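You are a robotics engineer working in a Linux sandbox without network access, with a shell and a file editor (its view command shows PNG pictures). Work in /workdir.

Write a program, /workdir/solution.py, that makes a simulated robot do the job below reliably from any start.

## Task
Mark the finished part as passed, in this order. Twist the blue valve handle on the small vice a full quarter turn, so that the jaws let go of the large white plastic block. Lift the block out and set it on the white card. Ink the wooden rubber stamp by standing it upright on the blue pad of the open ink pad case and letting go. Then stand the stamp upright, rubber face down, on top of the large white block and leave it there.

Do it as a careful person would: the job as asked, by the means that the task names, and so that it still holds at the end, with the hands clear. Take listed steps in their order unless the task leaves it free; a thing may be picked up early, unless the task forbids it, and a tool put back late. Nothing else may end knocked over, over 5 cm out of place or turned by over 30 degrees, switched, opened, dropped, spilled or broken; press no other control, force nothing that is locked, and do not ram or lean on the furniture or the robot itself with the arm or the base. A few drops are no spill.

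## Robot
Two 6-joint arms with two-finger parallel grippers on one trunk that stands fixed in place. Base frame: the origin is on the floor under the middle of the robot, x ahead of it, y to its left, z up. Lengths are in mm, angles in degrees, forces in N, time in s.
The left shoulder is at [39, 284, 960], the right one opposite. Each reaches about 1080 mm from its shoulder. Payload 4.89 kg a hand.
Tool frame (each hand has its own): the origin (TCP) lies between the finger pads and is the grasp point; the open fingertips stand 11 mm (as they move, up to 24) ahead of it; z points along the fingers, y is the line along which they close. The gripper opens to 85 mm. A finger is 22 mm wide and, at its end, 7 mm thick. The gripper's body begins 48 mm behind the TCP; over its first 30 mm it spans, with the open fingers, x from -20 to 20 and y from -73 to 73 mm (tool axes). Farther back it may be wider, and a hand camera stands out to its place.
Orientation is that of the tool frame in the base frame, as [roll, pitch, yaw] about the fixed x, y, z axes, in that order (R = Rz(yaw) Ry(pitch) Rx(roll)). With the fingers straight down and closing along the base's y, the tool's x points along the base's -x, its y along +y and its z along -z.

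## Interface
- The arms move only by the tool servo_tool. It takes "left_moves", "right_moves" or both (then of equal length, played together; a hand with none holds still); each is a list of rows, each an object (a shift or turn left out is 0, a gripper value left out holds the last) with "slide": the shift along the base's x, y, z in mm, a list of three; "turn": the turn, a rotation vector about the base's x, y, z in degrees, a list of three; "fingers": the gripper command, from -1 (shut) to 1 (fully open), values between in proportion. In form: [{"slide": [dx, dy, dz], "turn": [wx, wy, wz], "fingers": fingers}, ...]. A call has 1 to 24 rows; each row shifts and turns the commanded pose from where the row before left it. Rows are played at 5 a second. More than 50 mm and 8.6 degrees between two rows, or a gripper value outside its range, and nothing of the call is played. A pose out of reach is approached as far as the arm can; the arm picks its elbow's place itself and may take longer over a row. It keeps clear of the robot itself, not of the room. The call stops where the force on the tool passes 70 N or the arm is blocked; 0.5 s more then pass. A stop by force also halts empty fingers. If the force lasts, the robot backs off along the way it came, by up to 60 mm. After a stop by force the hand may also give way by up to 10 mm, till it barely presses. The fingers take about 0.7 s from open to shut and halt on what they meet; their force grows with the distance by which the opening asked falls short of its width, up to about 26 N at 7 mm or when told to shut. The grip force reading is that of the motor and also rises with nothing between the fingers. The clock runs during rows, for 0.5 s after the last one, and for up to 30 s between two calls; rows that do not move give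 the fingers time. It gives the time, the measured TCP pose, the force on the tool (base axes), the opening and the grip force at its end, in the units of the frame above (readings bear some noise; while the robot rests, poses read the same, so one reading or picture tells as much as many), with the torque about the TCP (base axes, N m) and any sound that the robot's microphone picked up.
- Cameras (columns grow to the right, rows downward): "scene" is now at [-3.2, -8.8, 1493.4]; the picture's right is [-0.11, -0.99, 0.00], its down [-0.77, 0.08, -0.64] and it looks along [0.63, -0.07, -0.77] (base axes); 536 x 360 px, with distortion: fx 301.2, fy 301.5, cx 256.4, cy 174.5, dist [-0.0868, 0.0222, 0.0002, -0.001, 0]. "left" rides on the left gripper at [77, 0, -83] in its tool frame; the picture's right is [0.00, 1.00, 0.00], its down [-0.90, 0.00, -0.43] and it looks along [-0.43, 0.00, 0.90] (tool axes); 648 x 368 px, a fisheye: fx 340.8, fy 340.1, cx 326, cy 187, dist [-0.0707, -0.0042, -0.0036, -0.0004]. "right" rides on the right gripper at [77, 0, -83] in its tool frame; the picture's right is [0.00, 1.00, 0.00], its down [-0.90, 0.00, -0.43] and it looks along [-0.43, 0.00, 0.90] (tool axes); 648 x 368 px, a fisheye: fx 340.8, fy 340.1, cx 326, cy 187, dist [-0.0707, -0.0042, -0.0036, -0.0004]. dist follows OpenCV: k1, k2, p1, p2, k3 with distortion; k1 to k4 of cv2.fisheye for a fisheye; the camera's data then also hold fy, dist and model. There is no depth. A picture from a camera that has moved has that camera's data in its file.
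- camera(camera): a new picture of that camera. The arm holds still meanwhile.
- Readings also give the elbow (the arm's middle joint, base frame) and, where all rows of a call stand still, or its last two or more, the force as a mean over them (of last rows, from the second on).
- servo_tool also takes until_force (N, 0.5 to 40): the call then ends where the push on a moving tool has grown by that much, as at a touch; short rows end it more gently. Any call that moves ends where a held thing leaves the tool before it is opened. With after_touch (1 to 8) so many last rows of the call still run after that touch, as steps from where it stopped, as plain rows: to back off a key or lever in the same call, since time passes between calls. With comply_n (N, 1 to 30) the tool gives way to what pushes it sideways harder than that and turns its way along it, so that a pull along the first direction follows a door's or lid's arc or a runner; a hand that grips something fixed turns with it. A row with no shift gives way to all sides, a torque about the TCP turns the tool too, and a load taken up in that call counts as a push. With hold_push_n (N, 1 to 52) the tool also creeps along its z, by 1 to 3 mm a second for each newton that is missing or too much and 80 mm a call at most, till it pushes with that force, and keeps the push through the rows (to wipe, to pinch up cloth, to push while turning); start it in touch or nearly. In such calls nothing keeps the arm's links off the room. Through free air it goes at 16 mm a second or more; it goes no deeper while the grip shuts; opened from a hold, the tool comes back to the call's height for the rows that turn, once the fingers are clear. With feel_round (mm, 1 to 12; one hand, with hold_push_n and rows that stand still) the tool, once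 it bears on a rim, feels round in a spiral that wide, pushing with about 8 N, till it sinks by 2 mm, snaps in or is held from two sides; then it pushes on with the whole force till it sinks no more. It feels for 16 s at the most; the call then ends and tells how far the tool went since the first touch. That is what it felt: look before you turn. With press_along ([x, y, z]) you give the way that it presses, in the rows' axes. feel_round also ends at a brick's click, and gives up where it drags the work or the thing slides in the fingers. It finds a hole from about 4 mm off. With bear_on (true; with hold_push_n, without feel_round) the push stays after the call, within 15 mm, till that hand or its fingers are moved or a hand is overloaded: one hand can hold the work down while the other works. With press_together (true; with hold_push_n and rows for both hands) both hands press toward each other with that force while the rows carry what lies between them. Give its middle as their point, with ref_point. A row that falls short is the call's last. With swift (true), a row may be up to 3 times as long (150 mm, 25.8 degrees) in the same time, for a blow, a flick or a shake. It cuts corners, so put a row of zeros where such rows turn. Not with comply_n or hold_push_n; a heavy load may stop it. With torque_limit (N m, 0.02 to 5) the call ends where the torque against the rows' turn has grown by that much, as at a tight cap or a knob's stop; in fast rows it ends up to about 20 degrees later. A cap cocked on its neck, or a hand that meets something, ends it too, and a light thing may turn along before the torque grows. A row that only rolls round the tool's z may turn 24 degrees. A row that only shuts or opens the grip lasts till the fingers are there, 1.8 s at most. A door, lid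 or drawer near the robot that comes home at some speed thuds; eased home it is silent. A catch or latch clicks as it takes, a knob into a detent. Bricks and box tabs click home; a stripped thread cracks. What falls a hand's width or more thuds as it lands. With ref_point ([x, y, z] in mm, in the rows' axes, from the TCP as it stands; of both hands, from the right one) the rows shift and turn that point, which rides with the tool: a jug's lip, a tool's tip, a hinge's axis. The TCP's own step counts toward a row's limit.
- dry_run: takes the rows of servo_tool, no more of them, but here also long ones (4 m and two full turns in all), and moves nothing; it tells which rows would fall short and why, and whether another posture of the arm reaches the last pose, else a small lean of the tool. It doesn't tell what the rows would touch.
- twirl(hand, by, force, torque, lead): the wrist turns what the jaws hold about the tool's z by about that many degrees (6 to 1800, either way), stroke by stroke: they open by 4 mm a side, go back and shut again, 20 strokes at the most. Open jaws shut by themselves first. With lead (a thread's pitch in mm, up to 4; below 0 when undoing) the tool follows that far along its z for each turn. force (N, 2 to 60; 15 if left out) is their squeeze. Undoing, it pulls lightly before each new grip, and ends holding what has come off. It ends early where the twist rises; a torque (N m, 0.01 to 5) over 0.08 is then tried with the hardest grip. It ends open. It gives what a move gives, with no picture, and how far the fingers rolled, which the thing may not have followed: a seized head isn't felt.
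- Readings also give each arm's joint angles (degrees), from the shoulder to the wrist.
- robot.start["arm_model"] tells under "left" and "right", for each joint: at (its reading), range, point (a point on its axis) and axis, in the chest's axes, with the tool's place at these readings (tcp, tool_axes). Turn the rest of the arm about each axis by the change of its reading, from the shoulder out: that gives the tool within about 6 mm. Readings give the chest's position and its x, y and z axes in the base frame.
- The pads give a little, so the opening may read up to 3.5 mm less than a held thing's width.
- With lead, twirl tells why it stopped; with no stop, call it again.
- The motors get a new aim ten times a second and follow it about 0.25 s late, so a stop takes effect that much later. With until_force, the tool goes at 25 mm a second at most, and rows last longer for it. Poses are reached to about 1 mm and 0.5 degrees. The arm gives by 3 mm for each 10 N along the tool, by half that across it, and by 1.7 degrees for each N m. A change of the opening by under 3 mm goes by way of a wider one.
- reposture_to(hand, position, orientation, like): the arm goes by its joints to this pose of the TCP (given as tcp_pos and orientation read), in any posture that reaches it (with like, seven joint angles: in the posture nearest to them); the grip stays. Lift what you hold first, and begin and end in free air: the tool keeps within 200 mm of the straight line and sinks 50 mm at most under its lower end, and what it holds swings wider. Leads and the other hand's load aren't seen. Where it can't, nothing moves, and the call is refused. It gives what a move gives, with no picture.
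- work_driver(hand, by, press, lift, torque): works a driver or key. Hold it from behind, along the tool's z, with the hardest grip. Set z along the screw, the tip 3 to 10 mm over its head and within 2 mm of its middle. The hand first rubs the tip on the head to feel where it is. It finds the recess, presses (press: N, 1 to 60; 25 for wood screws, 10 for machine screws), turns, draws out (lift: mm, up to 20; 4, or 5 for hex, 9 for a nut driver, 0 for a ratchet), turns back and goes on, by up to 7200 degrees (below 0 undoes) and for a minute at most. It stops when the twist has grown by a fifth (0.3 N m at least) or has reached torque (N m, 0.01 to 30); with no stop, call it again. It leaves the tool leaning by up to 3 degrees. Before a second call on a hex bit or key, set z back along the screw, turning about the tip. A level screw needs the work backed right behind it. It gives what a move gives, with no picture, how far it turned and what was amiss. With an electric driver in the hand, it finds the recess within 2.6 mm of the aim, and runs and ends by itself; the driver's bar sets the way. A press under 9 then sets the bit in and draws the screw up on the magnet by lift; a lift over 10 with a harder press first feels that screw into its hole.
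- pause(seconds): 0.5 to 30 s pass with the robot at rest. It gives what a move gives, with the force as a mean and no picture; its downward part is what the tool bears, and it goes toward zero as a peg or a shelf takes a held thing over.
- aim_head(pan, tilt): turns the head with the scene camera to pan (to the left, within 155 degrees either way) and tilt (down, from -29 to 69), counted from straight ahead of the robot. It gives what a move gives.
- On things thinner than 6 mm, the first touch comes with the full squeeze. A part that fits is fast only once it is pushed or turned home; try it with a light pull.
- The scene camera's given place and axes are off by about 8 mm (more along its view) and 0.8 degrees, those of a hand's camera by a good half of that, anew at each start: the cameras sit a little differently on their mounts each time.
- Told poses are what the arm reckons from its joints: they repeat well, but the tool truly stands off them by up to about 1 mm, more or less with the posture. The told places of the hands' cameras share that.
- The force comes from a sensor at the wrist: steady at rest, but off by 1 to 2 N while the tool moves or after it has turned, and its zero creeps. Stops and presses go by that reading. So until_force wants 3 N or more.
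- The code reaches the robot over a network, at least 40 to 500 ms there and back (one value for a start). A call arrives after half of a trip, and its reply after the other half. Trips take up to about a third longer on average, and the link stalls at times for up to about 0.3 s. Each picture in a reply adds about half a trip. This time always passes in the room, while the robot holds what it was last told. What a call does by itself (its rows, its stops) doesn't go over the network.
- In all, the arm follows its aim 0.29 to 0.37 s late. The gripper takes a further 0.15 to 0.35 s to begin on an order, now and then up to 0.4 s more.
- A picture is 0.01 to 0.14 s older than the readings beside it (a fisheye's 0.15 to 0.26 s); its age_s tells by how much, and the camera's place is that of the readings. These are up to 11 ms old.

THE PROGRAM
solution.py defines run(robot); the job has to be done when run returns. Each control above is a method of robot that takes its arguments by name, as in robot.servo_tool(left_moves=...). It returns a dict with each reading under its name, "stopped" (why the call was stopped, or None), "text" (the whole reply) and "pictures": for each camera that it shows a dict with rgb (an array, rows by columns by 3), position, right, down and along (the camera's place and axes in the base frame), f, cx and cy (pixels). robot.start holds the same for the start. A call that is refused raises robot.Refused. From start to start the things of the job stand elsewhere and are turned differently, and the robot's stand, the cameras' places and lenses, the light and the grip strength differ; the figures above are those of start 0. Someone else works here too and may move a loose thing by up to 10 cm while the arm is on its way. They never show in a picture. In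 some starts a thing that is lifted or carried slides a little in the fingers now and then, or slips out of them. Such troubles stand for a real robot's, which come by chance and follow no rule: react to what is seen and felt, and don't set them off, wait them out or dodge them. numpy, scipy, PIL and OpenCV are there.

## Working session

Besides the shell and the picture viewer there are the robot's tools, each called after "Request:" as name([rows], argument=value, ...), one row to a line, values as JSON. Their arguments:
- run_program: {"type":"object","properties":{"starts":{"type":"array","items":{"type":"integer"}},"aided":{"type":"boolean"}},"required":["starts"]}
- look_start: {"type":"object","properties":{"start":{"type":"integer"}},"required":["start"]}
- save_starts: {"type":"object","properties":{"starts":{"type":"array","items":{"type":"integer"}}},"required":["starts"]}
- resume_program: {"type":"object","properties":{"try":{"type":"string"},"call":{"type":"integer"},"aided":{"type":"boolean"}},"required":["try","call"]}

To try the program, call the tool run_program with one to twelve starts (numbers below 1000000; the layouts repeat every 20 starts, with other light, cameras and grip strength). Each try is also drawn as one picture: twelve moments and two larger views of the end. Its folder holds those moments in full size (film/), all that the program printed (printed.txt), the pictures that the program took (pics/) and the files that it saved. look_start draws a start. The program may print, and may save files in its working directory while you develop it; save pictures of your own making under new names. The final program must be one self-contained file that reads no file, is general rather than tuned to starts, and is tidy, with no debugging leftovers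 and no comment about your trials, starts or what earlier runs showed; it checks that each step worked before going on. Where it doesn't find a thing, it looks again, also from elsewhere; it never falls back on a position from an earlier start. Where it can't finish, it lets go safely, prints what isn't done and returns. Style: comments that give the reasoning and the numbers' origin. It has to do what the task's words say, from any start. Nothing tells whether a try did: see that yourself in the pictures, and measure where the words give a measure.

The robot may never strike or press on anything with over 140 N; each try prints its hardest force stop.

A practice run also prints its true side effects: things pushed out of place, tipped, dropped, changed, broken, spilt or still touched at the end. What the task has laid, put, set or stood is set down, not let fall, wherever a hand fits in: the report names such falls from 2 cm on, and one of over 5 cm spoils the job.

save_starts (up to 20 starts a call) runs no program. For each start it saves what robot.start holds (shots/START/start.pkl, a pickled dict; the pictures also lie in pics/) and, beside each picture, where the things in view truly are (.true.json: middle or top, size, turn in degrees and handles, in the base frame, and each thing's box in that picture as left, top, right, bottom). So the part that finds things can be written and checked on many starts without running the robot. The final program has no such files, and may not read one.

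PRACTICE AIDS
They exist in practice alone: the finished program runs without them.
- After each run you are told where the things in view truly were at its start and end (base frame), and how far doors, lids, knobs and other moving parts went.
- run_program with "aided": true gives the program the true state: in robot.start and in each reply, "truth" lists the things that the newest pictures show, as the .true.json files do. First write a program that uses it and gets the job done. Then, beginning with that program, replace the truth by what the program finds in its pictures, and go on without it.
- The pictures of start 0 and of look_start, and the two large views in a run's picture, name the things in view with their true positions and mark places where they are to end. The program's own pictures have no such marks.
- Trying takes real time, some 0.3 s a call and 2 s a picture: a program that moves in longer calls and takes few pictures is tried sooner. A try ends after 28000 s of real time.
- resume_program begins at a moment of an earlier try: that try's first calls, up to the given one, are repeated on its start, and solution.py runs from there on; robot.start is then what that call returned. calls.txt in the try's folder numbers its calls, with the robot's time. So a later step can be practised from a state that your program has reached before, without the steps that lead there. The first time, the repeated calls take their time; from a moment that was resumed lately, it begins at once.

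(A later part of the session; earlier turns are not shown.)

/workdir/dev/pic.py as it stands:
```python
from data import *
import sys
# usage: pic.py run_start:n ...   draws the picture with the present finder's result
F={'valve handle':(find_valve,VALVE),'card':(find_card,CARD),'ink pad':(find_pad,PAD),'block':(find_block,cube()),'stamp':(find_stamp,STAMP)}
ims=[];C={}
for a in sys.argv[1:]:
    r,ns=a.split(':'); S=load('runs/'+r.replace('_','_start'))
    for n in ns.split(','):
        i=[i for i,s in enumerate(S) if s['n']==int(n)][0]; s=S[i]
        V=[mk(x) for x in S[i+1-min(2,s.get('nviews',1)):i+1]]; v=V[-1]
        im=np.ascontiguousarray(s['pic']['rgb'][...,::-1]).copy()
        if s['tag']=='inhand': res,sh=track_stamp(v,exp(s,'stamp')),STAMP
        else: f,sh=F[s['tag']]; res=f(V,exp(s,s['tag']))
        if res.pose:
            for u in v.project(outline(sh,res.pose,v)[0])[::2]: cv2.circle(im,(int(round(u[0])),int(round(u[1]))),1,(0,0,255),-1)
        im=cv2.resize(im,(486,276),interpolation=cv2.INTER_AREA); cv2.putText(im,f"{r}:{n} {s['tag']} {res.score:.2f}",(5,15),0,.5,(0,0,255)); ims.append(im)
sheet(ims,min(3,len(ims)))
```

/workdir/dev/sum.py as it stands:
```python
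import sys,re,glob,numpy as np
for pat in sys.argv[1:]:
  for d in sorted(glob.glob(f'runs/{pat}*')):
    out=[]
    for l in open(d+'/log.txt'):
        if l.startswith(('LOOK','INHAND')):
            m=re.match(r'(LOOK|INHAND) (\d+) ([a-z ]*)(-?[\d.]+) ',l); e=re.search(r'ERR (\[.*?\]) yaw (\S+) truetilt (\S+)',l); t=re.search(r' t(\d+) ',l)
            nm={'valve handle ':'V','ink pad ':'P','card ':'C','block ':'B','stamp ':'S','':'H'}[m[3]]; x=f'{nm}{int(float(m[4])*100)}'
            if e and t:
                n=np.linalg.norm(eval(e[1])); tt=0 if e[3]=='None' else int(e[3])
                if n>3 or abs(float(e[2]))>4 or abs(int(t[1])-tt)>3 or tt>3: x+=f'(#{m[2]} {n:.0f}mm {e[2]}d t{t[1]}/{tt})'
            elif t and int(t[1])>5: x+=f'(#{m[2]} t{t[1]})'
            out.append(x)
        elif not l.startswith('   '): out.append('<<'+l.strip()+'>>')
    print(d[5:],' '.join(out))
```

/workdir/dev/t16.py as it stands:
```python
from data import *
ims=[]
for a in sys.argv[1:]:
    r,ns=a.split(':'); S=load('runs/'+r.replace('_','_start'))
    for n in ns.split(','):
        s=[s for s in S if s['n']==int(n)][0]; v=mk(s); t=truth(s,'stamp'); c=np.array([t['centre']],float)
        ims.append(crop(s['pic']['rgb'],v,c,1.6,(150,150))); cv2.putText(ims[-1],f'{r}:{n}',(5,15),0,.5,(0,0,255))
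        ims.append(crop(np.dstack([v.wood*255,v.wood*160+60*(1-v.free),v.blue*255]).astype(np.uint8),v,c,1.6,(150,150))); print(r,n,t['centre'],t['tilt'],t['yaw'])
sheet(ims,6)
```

Request:
run_program(starts=[2,5,7,8,12,13], aided=true)

```text
start 2: the program ran to its end; ended at 516 s after 234 calls; force stops 0; side effects: none; picture: runs/009_start2/film.png
truly, at the start (base frame, mm): vice valve middle [800.0, -195.0, 881.0], turned to 90.0 degrees (shut 0.0, open 90.0); large plastic block middle [750.0, -110.0, 862.0], turned -90.0 degrees; inspection card middle [549.0, -180.0, 830.0], turned -74.0 degrees; rubber stamp middle [532.0, 166.0, 869.0], turned 80.0 degrees; ink pad top [559.0, 29.0, 844.0], turned -165.0 degrees; ink pad middle [568.0, -6.0, 838.0], turned -165.0 degrees; vice jaw middle [750.0, -138.0, 852.0], slid to 16.4 (shut 0.0, open 40.0)
truly, at the end (base frame, mm): vice valve middle [800.0, -195.0, 881.0], turned to -0.0 degrees (shut 0.0, open 90.0); large plastic block middle [558.0, -180.0, 850.0], turned -76.0 degrees; inspection card middle [557.0, -181.0, 830.0], turned -76.0 degrees; rubber stamp middle [558.0, -181.0, 909.0], turned 8.0 degrees; ink pad top [559.0, 29.0, 844.0], turned -165.0 degrees
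truly, parts that move: vice valve turns from 0 (shut) to 90 (open) degrees: 90 at the start, 0 to 90 on the way, -0 at the end; vice jaw slides from 0 (shut) to 40 (open) mm: 16.4 at the start, -0 to 16.4 on the way, -0 at the end; reset key slides from 0 (shut) to 4 (open) mm: -0 at the start, -0 to -0 on the way, -0 at the end; index key slides from 0 (shut) to 4 (open) mm: -0 at the start, -0 to -0 on the way, -0 at the end; scan key slides from 0 (shut) to 4 (open) mm: -0 at the start, -0 to -0 on the way, -0 at the end; emergency stop slides from 0 (shut) to 8 (open) mm: 0 at the start, 0 to 0 on the way, 0 at the end; main switch turns from 0 (shut) to 90 (open) degrees: 0 at the start, 0 to 0 on the way, 0 at the end; indexing table turns from 0 (shut) to 36000 (open) degrees: 0 at the start, 0 to 0 on the way, 0 at the end
Trouble: staged plate.
Trouble: staged rim+tip.
Trouble: staged near+tip.
Trouble: the stamp has fallen over or hides the block.
Trouble: the fingers did not get hold of the stamp.
Done.

start 5: the program ran to its end; ended at 427 s after 169 calls; force stops 0; side effects: none; picture: runs/009_start5/film.png
truly, at the start (base frame, mm): vice valve middle [850.0, -195.0, 881.0], turned to 90.0 degrees (shut 0.0, open 90.0); large plastic block middle [800.0, -110.0, 862.0], turned -90.0 degrees; inspection card middle [532.0, -188.0, 830.0], turned -159.0 degrees; rubber stamp middle [607.0, 271.0, 869.0], turned 17.0 degrees; ink pad top [692.0, -6.0, 844.0], turned 30.0 degrees; ink pad middle [674.0, 25.0, 838.0], turned 30.0 degrees
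truly, at the end (base frame, mm): vice valve middle [850.0, -195.0, 881.0], turned to 0.0 degrees (shut 0.0, open 90.0); large plastic block middle [534.0, -190.0, 850.0], turned -68.0 degrees; inspection card middle [532.0, -189.0, 830.0], turned -159.0 degrees; rubber stamp middle [533.0, -189.0, 909.0], turned -158.0 degrees; ink pad top [692.0, -7.0, 844.0], turned 30.0 degrees
truly, parts that move: vice valve turns from 0 (shut) to 90 (open) degrees: 90 at the start, -0 to 90 on the way, 0 at the end; vice jaw slides from 0 (shut) to 40 (open) mm: 16.4 at the start, -0 to 16.4 on the way, -0 at the end; emergency stop slides from 0 (shut) to 8 (open) mm: 0 at the start, 0 to 0 on the way, 0 at the end; main switch turns from 0 (shut) to 90 (open) degrees: 0 at the start, 0 to 0 on the way, 0 at the end; indexing table turns from 0 (shut) to 36000 (open) degrees: 0 at the start, 0 to 0 on the way, 0 at the end; index key slides from 0 (shut) to 4 (open) mm: -0 at the start, -0 to -0 on the way, -0 at the end; scan key slides from 0 (shut) to 4 (open) mm: -0 at the start, -0 to -0 on the way, -0 at the end; reset key slides from 0 (shut) to 4 (open) mm: -0 at the start, -0 to -0 on the way, -0 at the end
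Trouble: staged rim+tip.
Trouble: the stamp is nowhere to be seen.
Done.

start 7: the program ran to its end; ended at 298 s after 147 calls; force stops 0; side effects: none; picture: runs/009_start7/film.png
truly, at the start (base frame, mm): vice valve middle [800.0, -195.0, 881.0], turned to 90.0 degrees (shut 0.0, open 90.0); large plastic block middle [750.0, -110.0, 862.0], turned -90.0 degrees; inspection card middle [541.0, -39.0, 830.0], turned 176.0 degrees; rubber stamp middle [562.0, 248.0, 869.0], turned -65.0 degrees; ink pad top [603.0, 83.0, 844.0], turned -59.0 degrees; ink pad middle [634.0, 102.0, 838.0], turned -59.0 degrees; brass cube middle [671.0, 318.0, 850.0], turned -90.0 degrees; steel cube middle [671.0, 402.0, 850.0], turned -90.0 degrees; black sample tray middle [713.0, 360.0, 835.0], turned -90.0 degrees; plastic cube middle [755.0, 402.0, 850.0], turned -90.0 degrees
truly, at the end (base frame, mm): vice valve middle [800.0, -195.0, 881.0], turned to -0.0 degrees (shut 0.0, open 90.0); large plastic block middle [540.0, -39.0, 850.0], turned -5.0 degrees; inspection card middle [541.0, -39.0, 830.0], turned 176.0 degrees; rubber stamp middle [539.0, -40.0, 909.0], turned 85.0 degrees; ink pad top [603.0, 83.0, 844.0], turned -59.0 degrees; steel cube middle [671.0, 402.0, 850.0], turned -90.0 degrees; brass cube middle [671.0, 318.0, 850.0], turned -90.0 degrees
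truly, parts that move: vice valve turns from 0 (shut) to 90 (open) degrees: 90 at the start, -0 to 90 on the way, -0 at the end; vice jaw slides from 0 (shut) to 40 (open) mm: 16.4 at the start, -0 to 16.4 on the way, -0 at the end; reset key slides from 0 (shut) to 4 (open) mm: -0 at the start, -0 to -0 on the way, -0 at the end; index key slides from 0 (shut) to 4 (open) mm: -0 at the start, -0 to -0 on the way, -0 at the end; scan key slides from 0 (shut) to 4 (open) mm: -0 at the start, -0 to -0 on the way, -0 at the end; emergency stop slides from 0 (shut) to 8 (open) mm: 0 at the start, 0 to 0 on the way, 0 at the end; main switch turns from 0 (shut) to 90 (open) degrees: 0 at the start, 0 to 0 on the way, 0 at the end; indexing table turns from 0 (shut) to 36000 (open) degrees: 0 at the start, 0 to 0 on the way, 0 at the end
Trouble: staged jaws.
Trouble: staged rim.
Done.

start 8: the program ran to its end; ended at 502 s after 208 calls; force stops 0; side effects: none; picture: runs/009_start8/film.png
truly, at the start (base frame, mm): vice valve middle [900.0, -145.0, 881.0], turned to 90.0 degrees (shut 0.0, open 90.0); large plastic block middle [850.0, -60.0, 862.0], turned -90.0 degrees; inspection card middle [712.0, -100.0, 830.0], turned 82.0 degrees; rubber stamp middle [590.0, 280.0, 869.0], turned -174.0 degrees; ink pad top [735.0, 61.0, 844.0], turned -26.0 degrees
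truly, at the end (base frame, mm): vice valve middle [900.0, -145.0, 881.0], turned to 0.0 degrees (shut 0.0, open 90.0); large plastic block middle [713.0, -102.0, 850.0], turned -98.0 degrees; inspection card middle [712.0, -100.0, 830.0], turned 82.0 degrees; rubber stamp middle [713.0, -104.0, 909.0], turned 83.0 degrees; ink pad top [735.0, 61.0, 844.0], turned -26.0 degrees
truly, parts that move: vice valve turns from 0 (shut) to 90 (open) degrees: 90 at the start, -0 to 90 on the way, 0 at the end; vice jaw slides from 0 (shut) to 40 (open) mm: 16.4 at the start, -0 to 16.4 on the way, -0 at the end; index key slides from 0 (shut) to 4 (open) mm: -0 at the start, -0 to -0 on the way, -0 at the end; scan key slides from 0 (shut) to 4 (open) mm: -0 at the start, -0 to -0 on the way, -0 at the end; emergency stop slides from 0 (shut) to 8 (open) mm: 0 at the start, 0 to 0 on the way, 0 at the end; main switch turns from 0 (shut) to 90 (open) degrees: 0 at the start, 0 to 0 on the way, 0 at the end; reset key slides from 0 (shut) to 4 (open) mm: -0 at the start, -0 to -0 on the way, -0 at the end; indexing table turns from 0 (shut) to 36000 (open) degrees: 0 at the start, 0 to 0 on the way, 0 at the end
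Trouble: staged pad+tip.
Trouble: staged near+tip.
Trouble: the stamp has fallen over or hides the block.
Done.

start 12: the program ran to its end; ended at 283 s after 147 calls; force stops 0; side effects: none; picture: runs/009_start12/film.png
truly, at the start (base frame, mm): vice valve middle [850.0, -195.0, 881.0], turned to 90.0 degrees (shut 0.0, open 90.0); large plastic block middle [800.0, -110.0, 862.0], turned -90.0 degrees; inspection card middle [564.0, -94.0, 830.0], turned -175.0 degrees; rubber stamp middle [507.0, 218.0, 869.0], turned 159.0 degrees; ink pad top [664.0, 70.0, 844.0], turned 97.0 degrees; vice jaw middle [800.0, -138.0, 852.0], slid to 16.4 (shut 0.0, open 40.0); ink pad middle [628.0, 65.0, 838.0], turned 97.0 degrees
truly, at the end (base frame, mm): vice valve middle [850.0, -195.0, 881.0], turned to 0.0 degrees (shut 0.0, open 90.0); large plastic block middle [565.0, -94.0, 850.0], turned 5.0 degrees; inspection card middle [564.0, -94.0, 830.0], turned -175.0 degrees; rubber stamp middle [564.0, -94.0, 909.0], turned -85.0 degrees; ink pad top [664.0, 70.0, 844.0], turned 97.0 degrees
truly, parts that move: vice valve turns from 0 (shut) to 90 (open) degrees: 90 at the start, -0 to 90 on the way, 0 at the end; vice jaw slides from 0 (shut) to 40 (open) mm: 16.4 at the start, -0 to 16.4 on the way, -0 at the end; index key slides from 0 (shut) to 4 (open) mm: -0 at the start, -0 to -0 on the way, -0 at the end; scan key slides from 0 (shut) to 4 (open) mm: -0 at the start, -0 to -0 on the way, -0 at the end; reset key slides from 0 (shut) to 4 (open) mm: -0 at the start, -0 to -0 on the way, -0 at the end; emergency stop slides from 0 (shut) to 8 (open) mm: 0 at the start, 0 to 0 on the way, 0 at the end; main switch turns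 from 0 (shut) to 90 (open) degrees: 0 at the start, 0 to 0 on the way, 0 at the end; indexing table turns from 0 (shut) to 36000 (open) degrees: 0 at the start, 0 to 0 on the way, 0 at the end
Trouble: staged jaws.
Trouble: staged rim.
Done.

start 13: the program ran to its end; ended at 798 s after 361 calls; force stops 0; side effects: stamp tipped; picture: runs/009_start13/film.png
truly, at the start (base frame, mm): vice valve middle [800.0, -195.0, 881.0], turned to 90.0 degrees (shut 0.0, open 90.0); large plastic block middle [750.0, -110.0, 862.0], turned -90.0 degrees; inspection card middle [619.0, -171.0, 830.0], turned -28.0 degrees; rubber stamp middle [575.0, 209.0, 869.0], turned 84.0 degrees; ink pad top [532.0, 26.0, 844.0], turned 66.0 degrees; ink pad middle [499.0, 41.0, 838.0], turned 66.0 degrees; brass cube middle [783.0, 318.0, 850.0], turned -90.0 degrees; steel cube middle [783.0, 402.0, 850.0], turned -90.0 degrees
truly, at the end (base frame, mm): vice valve middle [800.0, -195.0, 881.0], turned to 0.0 degrees (shut 0.0, open 90.0); large plastic block middle [619.0, -172.0, 850.0], turned -118.0 degrees; inspection card middle [620.0, -171.0, 830.0], turned -28.0 degrees; rubber stamp middle [545.0, 20.0, 860.0], turned -11.0 degrees; ink pad top [532.0, 27.0, 844.0], turned 66.0 degrees
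truly, parts that move: vice valve turns from 0 (shut) to 90 (open) degrees: 90 at the start, -0 to 90 on the way, 0 at the end; vice jaw slides from 0 (shut) to 40 (open) mm: 16.4 at the start, -0 to 16.4 on the way, -0 at the end; reset key slides from 0 (shut) to 4 (open) mm: -0 at the start, -0 to -0 on the way, -0 at the end; index key slides from 0 (shut) to 4 (open) mm: -0 at the start, -0 to -0 on the way, -0 at the end; scan key slides from 0 (shut) to 4 (open) mm: -0 at the start, -0 to -0 on the way, -0 at the end; emergency stop slides from 0 (shut) to 8 (open) mm: 0 at the start, 0 to 0 on the way, 0 at the end; main switch turns from 0 (shut) to 90 (open) degrees: 0 at the start, 0 to 0 on the way, 0 at the end; indexing table turns from 0 (shut) to 36000 (open) degrees: 0 at the start, 0 to 0 on the way, 0 at the end
Trouble: staged plate.
Trouble: staged pad+tip.
Trouble: the stamp is nowhere to be seen.
Trouble: the stamp is nowhere to be seen.
Trouble: something is in the way of the fingers at the stamp.
Trouble: something is in the way of the fingers at the stamp.
Trouble: something is in the way of the fingers at the stamp.
Trouble: something is in the way of the fingers at the stamp.
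Trouble: something is in the way of the fingers at the stamp.
Trouble: something is in the way of the fingers at the stamp.
Trouble: something is in the way of the fingers at the stamp.
Trouble: something is in the way of the fingers at the stamp.
Trouble: something is in the way of the fingers at the stamp.
Not done: ink the stamp; stand the stamp on the block
```

```bash
cd /workdir && python dev/sum.py 009 | sed 's/ 0d / /g; s/ -0d / /g' | cut -c1-2300
```

```text
009_start12 V83(#3 3mm 9d t0/0) V94 V96 C99 C96 B94 <<STAGE block jaws [ 787. -101.  866.]>> <<TROUBLE 37 staged jaws>> B64(#40 1mm 1d t28/28) B80(#42 1mm -1d t27/28) B91(#44 2mm -1d t28/28) C96 B91(#48 1mm t28/28) C99 B89 C85 P98 P98 S97 S98 S97 <<STAGE ink rim [657.  35. 844.]>> <<TROUBLE 91 staged rim>> S82(#95 3mm 1d t0/3) S87 P99 S82 P99 H91 S92 P88 B88 C74 S92 <<STAGE top moved [ 2. 42.  0.]>> B95 B95 H90 S89
009_start13 V92(#3 11mm 2d t0/0) V87 V87 V97 C94(#22 6mm -1d t0/0) C91 B94 <<STAGE block plate [ 689. -115.  866.]>> <<TROUBLE 39 staged plate>> B73(#42 10mm t0/21) B66(#44 2mm t22/21) B92(#46 2mm 2d t22/21) C96 B59(#50 10mm -1d t0/21) B70(#52 2mm t22/21) C85 B81 C96 P97 P89 S85 S89 S87 <<STAGE ink pad+tip [544.  22. 844.]>> <<TROUBLE 95 staged pad+tip>> S65(#98 16mm -2d t89/91) S62(#100 17mm -2d t89/91) S62(#102 21mm t89/91) S61(#104 347mm -71d t108/91) S60(#107 359mm -73d t108/91) S73(#109 18mm t89/91) S71(#111 15mm -1d t89/91) S63(#113 2mm t95/91) S0 S0 S62(#120 4mm -2d t94/91) S59(#122 19mm -1d t107/91) S26(#125 423mm -16d t101/91) S66(#128 6mm -1d t95/91) S62(#131 1mm -2d t94/91) S0 <<TROUBLE 133 the stamp is nowhere to be seen>> S64(#136 16mm -2d t89/91) S61(#138 18mm -2d t89/91) S61(#140 20mm t89/91) S60(#142 3mm -1d t93/91) S73(#145 2mm 3d t87/91) S72(#147 18mm 1d t89/91) S71(#149 15mm -1d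 t89/91) S61(#151 4mm t94/91) S0 S0 S81(#158 23mm t89/91) S61(#160 17mm -1d t105/91) S24(#163 423mm -41d t89/91) S65(#166 4mm -2d t97/91) S61(#169 1mm -2d t95/91) S0 <<TROUBLE 171 the stamp is nowhere to be seen>> S64(#174 16mm -1d t89/91) S63(#176 332mm 11d t89/91) S63(#178 21mm t89/91) S68(#180 19mm -2d t89/91) S72(#183 2mm 3d t87/91) S72(#185 18mm t89/91) P78 S65(#190 17mm -1d t89/91) S53(#192 4mm -2d t96/91) S62(#194 20mm 1d t89/91) S61(#196 1mm -1d t94/91) S70(#199 2mm 2d t89/91) S71(#201 18mm 1d t89/91) <<TROUBLE 205 something is in the way of the fingers at the stamp>> P85 S64(#212 17mm t89/91) S54(#214 325mm -34d t89/91) S63(#216 20mm 1d t89/91) S60(#218 1mm -1d t94/91) S65(#221 16mm -1d t89/91) S71(#223 18mm 1d t89/91) <<TROUBLE 227 something is in the way of the fingers at the stamp>> P75 S65(#233 16mm t89/91) S56(#235 326mm -34d t89/91) S63(#237 20mm 1d t89/91) S60(#239 1mm -1d t94/91) S71(#242 2mm 2d t90/91) S72(#244 18mm 1d t89/91) <<TROUBLE 248 something is in the way of the fingers at the stamp>> P74 S65(#255 16mm t89/91) S55(#257 5mm 1d t96/91) S63(#259 19mm 1d t89/91) S60(#261 346mm -72d t108/91) S69(#264 3mm 5d t82/91) S71(#266 18mm 1d t89/91) <<TROUBLE 270 something is in the way of the fingers at the stamp>> P76 S66(#276 16mm t89/91) S57(#278 2mm 1d t87/91) S62(#280 20mm 1d t89/91) S60(#282 347mm -72d t108/91) S71(#285 16mm t89/91) <<TROUBLE 289 so
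009_start2 V92(#3 6mm 3d t0/0) V94 V97 C93 C96 B96 <<STAGE block plate [ 700. -121.  866.]>> <<TROUBLE 37 staged plate>> B39(#40 4mm -1d t16/19) B65(#42 2mm t20/19) B92(#44 1mm t20/19) C95 B54(#48 1mm t20/19) B89(#50 1mm t20/19) C99 B95 C95 P97 P97 S95 S94 S91 <<STAGE ink rim+tip [568. -14. 844.]>> <<TROUBLE 95 staged rim+tip>> S70(#99 13mm -6d t89/81) S71(#101 1mm 2d t76/81) P95 S80(#105 1mm -1d t76/81) H77(#115 3mm -1d t3/5) S94 P95 B79 C90 S93 <<STAGE top near+tip [ 481. -178.  850.]>> <<TROUBLE 139 staged near+tip>> S74(#143 7mm 90d t108/89) S69(#145 1mm -2d t89/89) S68(#147 1mm 1d t89/89) <<TROUBLE 147 the stamp has fallen over or hides the block>> P98 S78(#151 1mm t89/89) <<TROUBLE 157 the fingers did not get hold of the stamp>> P96 S73(#165 2mm -2d t89/89) S76(#167 2mm t89/89) H56(#176 3mm t82/89) S70(#184 1mm t89/89) H70(#195 10mm -5d t5/0) S90 P96 B90 B91 C83 C97 S90 B84 H83 S86
009_start5 V89(#3 1mm -6d t0/0) V91 V96 C100 C97 B94 <<STAGE block moved [-36. -35.   0.]>> C98 C91 B93 C95 P94 P85 S97 S96 S94 <<STAGE ink rim+tip [736.  18. 844.]>> <<TROUBLE 70 staged rim+tip>> S64(#73 2mm t86/91) S63(#75 17mm -2d t89/91) S74(#77 19mm 1d t89/91) S57(#79 17mm 1d t89/91) S72(#82 2mm t88/91) S59(#84 5mm -4d t97/91) S87(#86 8mm 89d t108/91) S79(#89 15mm t89/91) S85(#91 18mm 1d t89/91) S60(#93 34mm -8d t108/91) S82(#96 20mm -2d t89/91) S79(#99 22mm 2d t89/91) S89(#101 22mm -3d t89/91) S79(#103 22mm 1d t89/91) S87(#106 25mm 2d t89/91) S90(#108 29mm -1d t89/91) <<TROUBLE 108 the stamp is nowhere to be seen>> S64(#111 2mm t85/91) S53(#113 1mm 1d t85/91) S56(#115 3mm -1d t94/91) P95 S78(#119 3mm -1d t94/91) H84(#130 2mm 1d t6/4) S90 P89 B93 C97 S91 <<STAGE top moved [-39. -84.   0.]>> B65(#152 51mm -2d t0/0) B93 B90 H78 S88
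009_start7 V91(#3 4mm -2d t0/0) V90 V96 C100(#20 3mm -1d t0/0) C73 B86 <<STAGE block jaws [ 738. -105.  866.]>> <<TROUBLE 37 staged jaws>> B63(#40 2mm -2d t37/38) B32(#42 4mm -1d t37/38) B85(#44 2mm -2d t37/38) C73 B87(#48 2mm -1d t37/38) C98 B91 C83 P97 P89 S98 S97 S97 <<STAGE ink rim [596. 130. 844.]>> <<TROUBLE 91 staged rim>> S93 S94(#96 4mm t0/0) P95 S94 P98 H84 S87 P84 B86 C100 S87 <<STAGE top moved [ 68. -59.   0.]>> B56(#131 14mm -2d t28/0) B93 B89 H92 S83
009_start8 V41(#3 48mm -90d t0/0) V0 V93(#7 3mm t0/0) V94 V96 C100 C97 B92 <<STAGE block moved [29. 25.  0.]>> C97 C96 B91 C99 P0 P97 P89 S98 S97 S97 <<STAGE ink pad+tip [735.  52. 844.]>> <<TROUBLE 75 staged pad+tip>> S66(#78 281mm 22d t89/107) S30(#80 23mm -57d t108/107) S74(#82 2mm 89d t108/107) S65(#84 1mm 89d t108/107) P88 S57(#88 280mm 23d t89/107) S32(#90 253mm -19d t89/107) S68(#92 2mm 90d t108/107) S66(#94 1mm 89d t108/107) H62(#105 3mm -90d t1/1) S91 P49(#113 17mm t0/0) P68 P70(#117 4mm -1d t0/0) B89 C76 S90 <<STAGE top near+tip [ 667. -116.  850.]>> <<TROUBLE 134 staged near+tip>> S70(#137 1mm t89/89) S63(#139 2mm t89/89) S45(#141 157mm -74d t108/89) S73(#143 4mm -1d t78/89) S67(#145 2mm 1d t89/89) <<TROUBLE 145 the stamp has fallen over or hides the block>> P89 S61(#150 2mm 1d t89/89) S56(#152 146mm -71d t108/89) S69(#154 1mm 1d t89/89) S61(#160 3mm 1d t89/89) S53(#162 152mm -72d t108/89) S68(#164 3mm t89/89) H72(#174 8mm -1d t3/0) S85 P96 B91 C98 S86 B88 H90 S85
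```

```bash
cd /workdir && python dev/t16.py 009_13:98,100,102 009_5:75,113 009_8:78,80,139,141,150 009_2:147,151 >/dev/null; cp dev/m.png dev/m2.png; python dev/pic.py 009_13:104,176 009_8:78,141,113 009_2:176; sed -n '/LOOK 151/,/TROUBLE 157/p' runs/009_start2/log.txt | cut -c1-150
```

```text
LOOK 151 stamp 0.78 [495.3, -182.7, 845.0] y-93 t89 ERR [1.4, 0.2, -0.3] yaw 0 truetilt 89
   152 l 22  323.3 [459.8, -181.1, 959.9] [158.1, -0.4, 86.9] F [1.6, -0.7, -0.4] Mz 0.03 gap 85.2 0.1 q7 -44.2 
   153 l 22  328.5 [426.1, -179.4, 960.0] [179.8, -44.0, -2.8] F [2.4, -1.4, -0.4] Mz 0.08 gap 85.2 0.1 q7 -133.0 
   154 l 4  330.1 [426.2, -179.3, 935.0] [179.8, -44.0, -2.8] F [1.9, -1.0, -0.1] Mz 0.04 gap 85.2 0.0 q7 -133.0 
   155 l 3  331.9 [426.2, -179.4, 935.0] [-179.5, -44.0, -2.8] F [2.2, -1.3, -0.1] Mz 0.07 gap 55.2 0.1 q7 -132.4 
   156 l 20 {'until_force': 6} 336.7 [425.6, -178.8, 856.6] [-179.5, -44.0, -2.8] F [-0.4, 0.0, 0.0] Mz 0.0 gap 55.2 0.1 q7 -132.4 
   157 l 3  338.9 [425.6, -178.8, 856.6] [-179.5, -44.0, -2.8] F [-0.2, 0.0, -0.1] Mz 0.0 gap 0.0 31.7 q7 -132.4 
TROUBLE 157 the fingers did not get hold of the stamp
```

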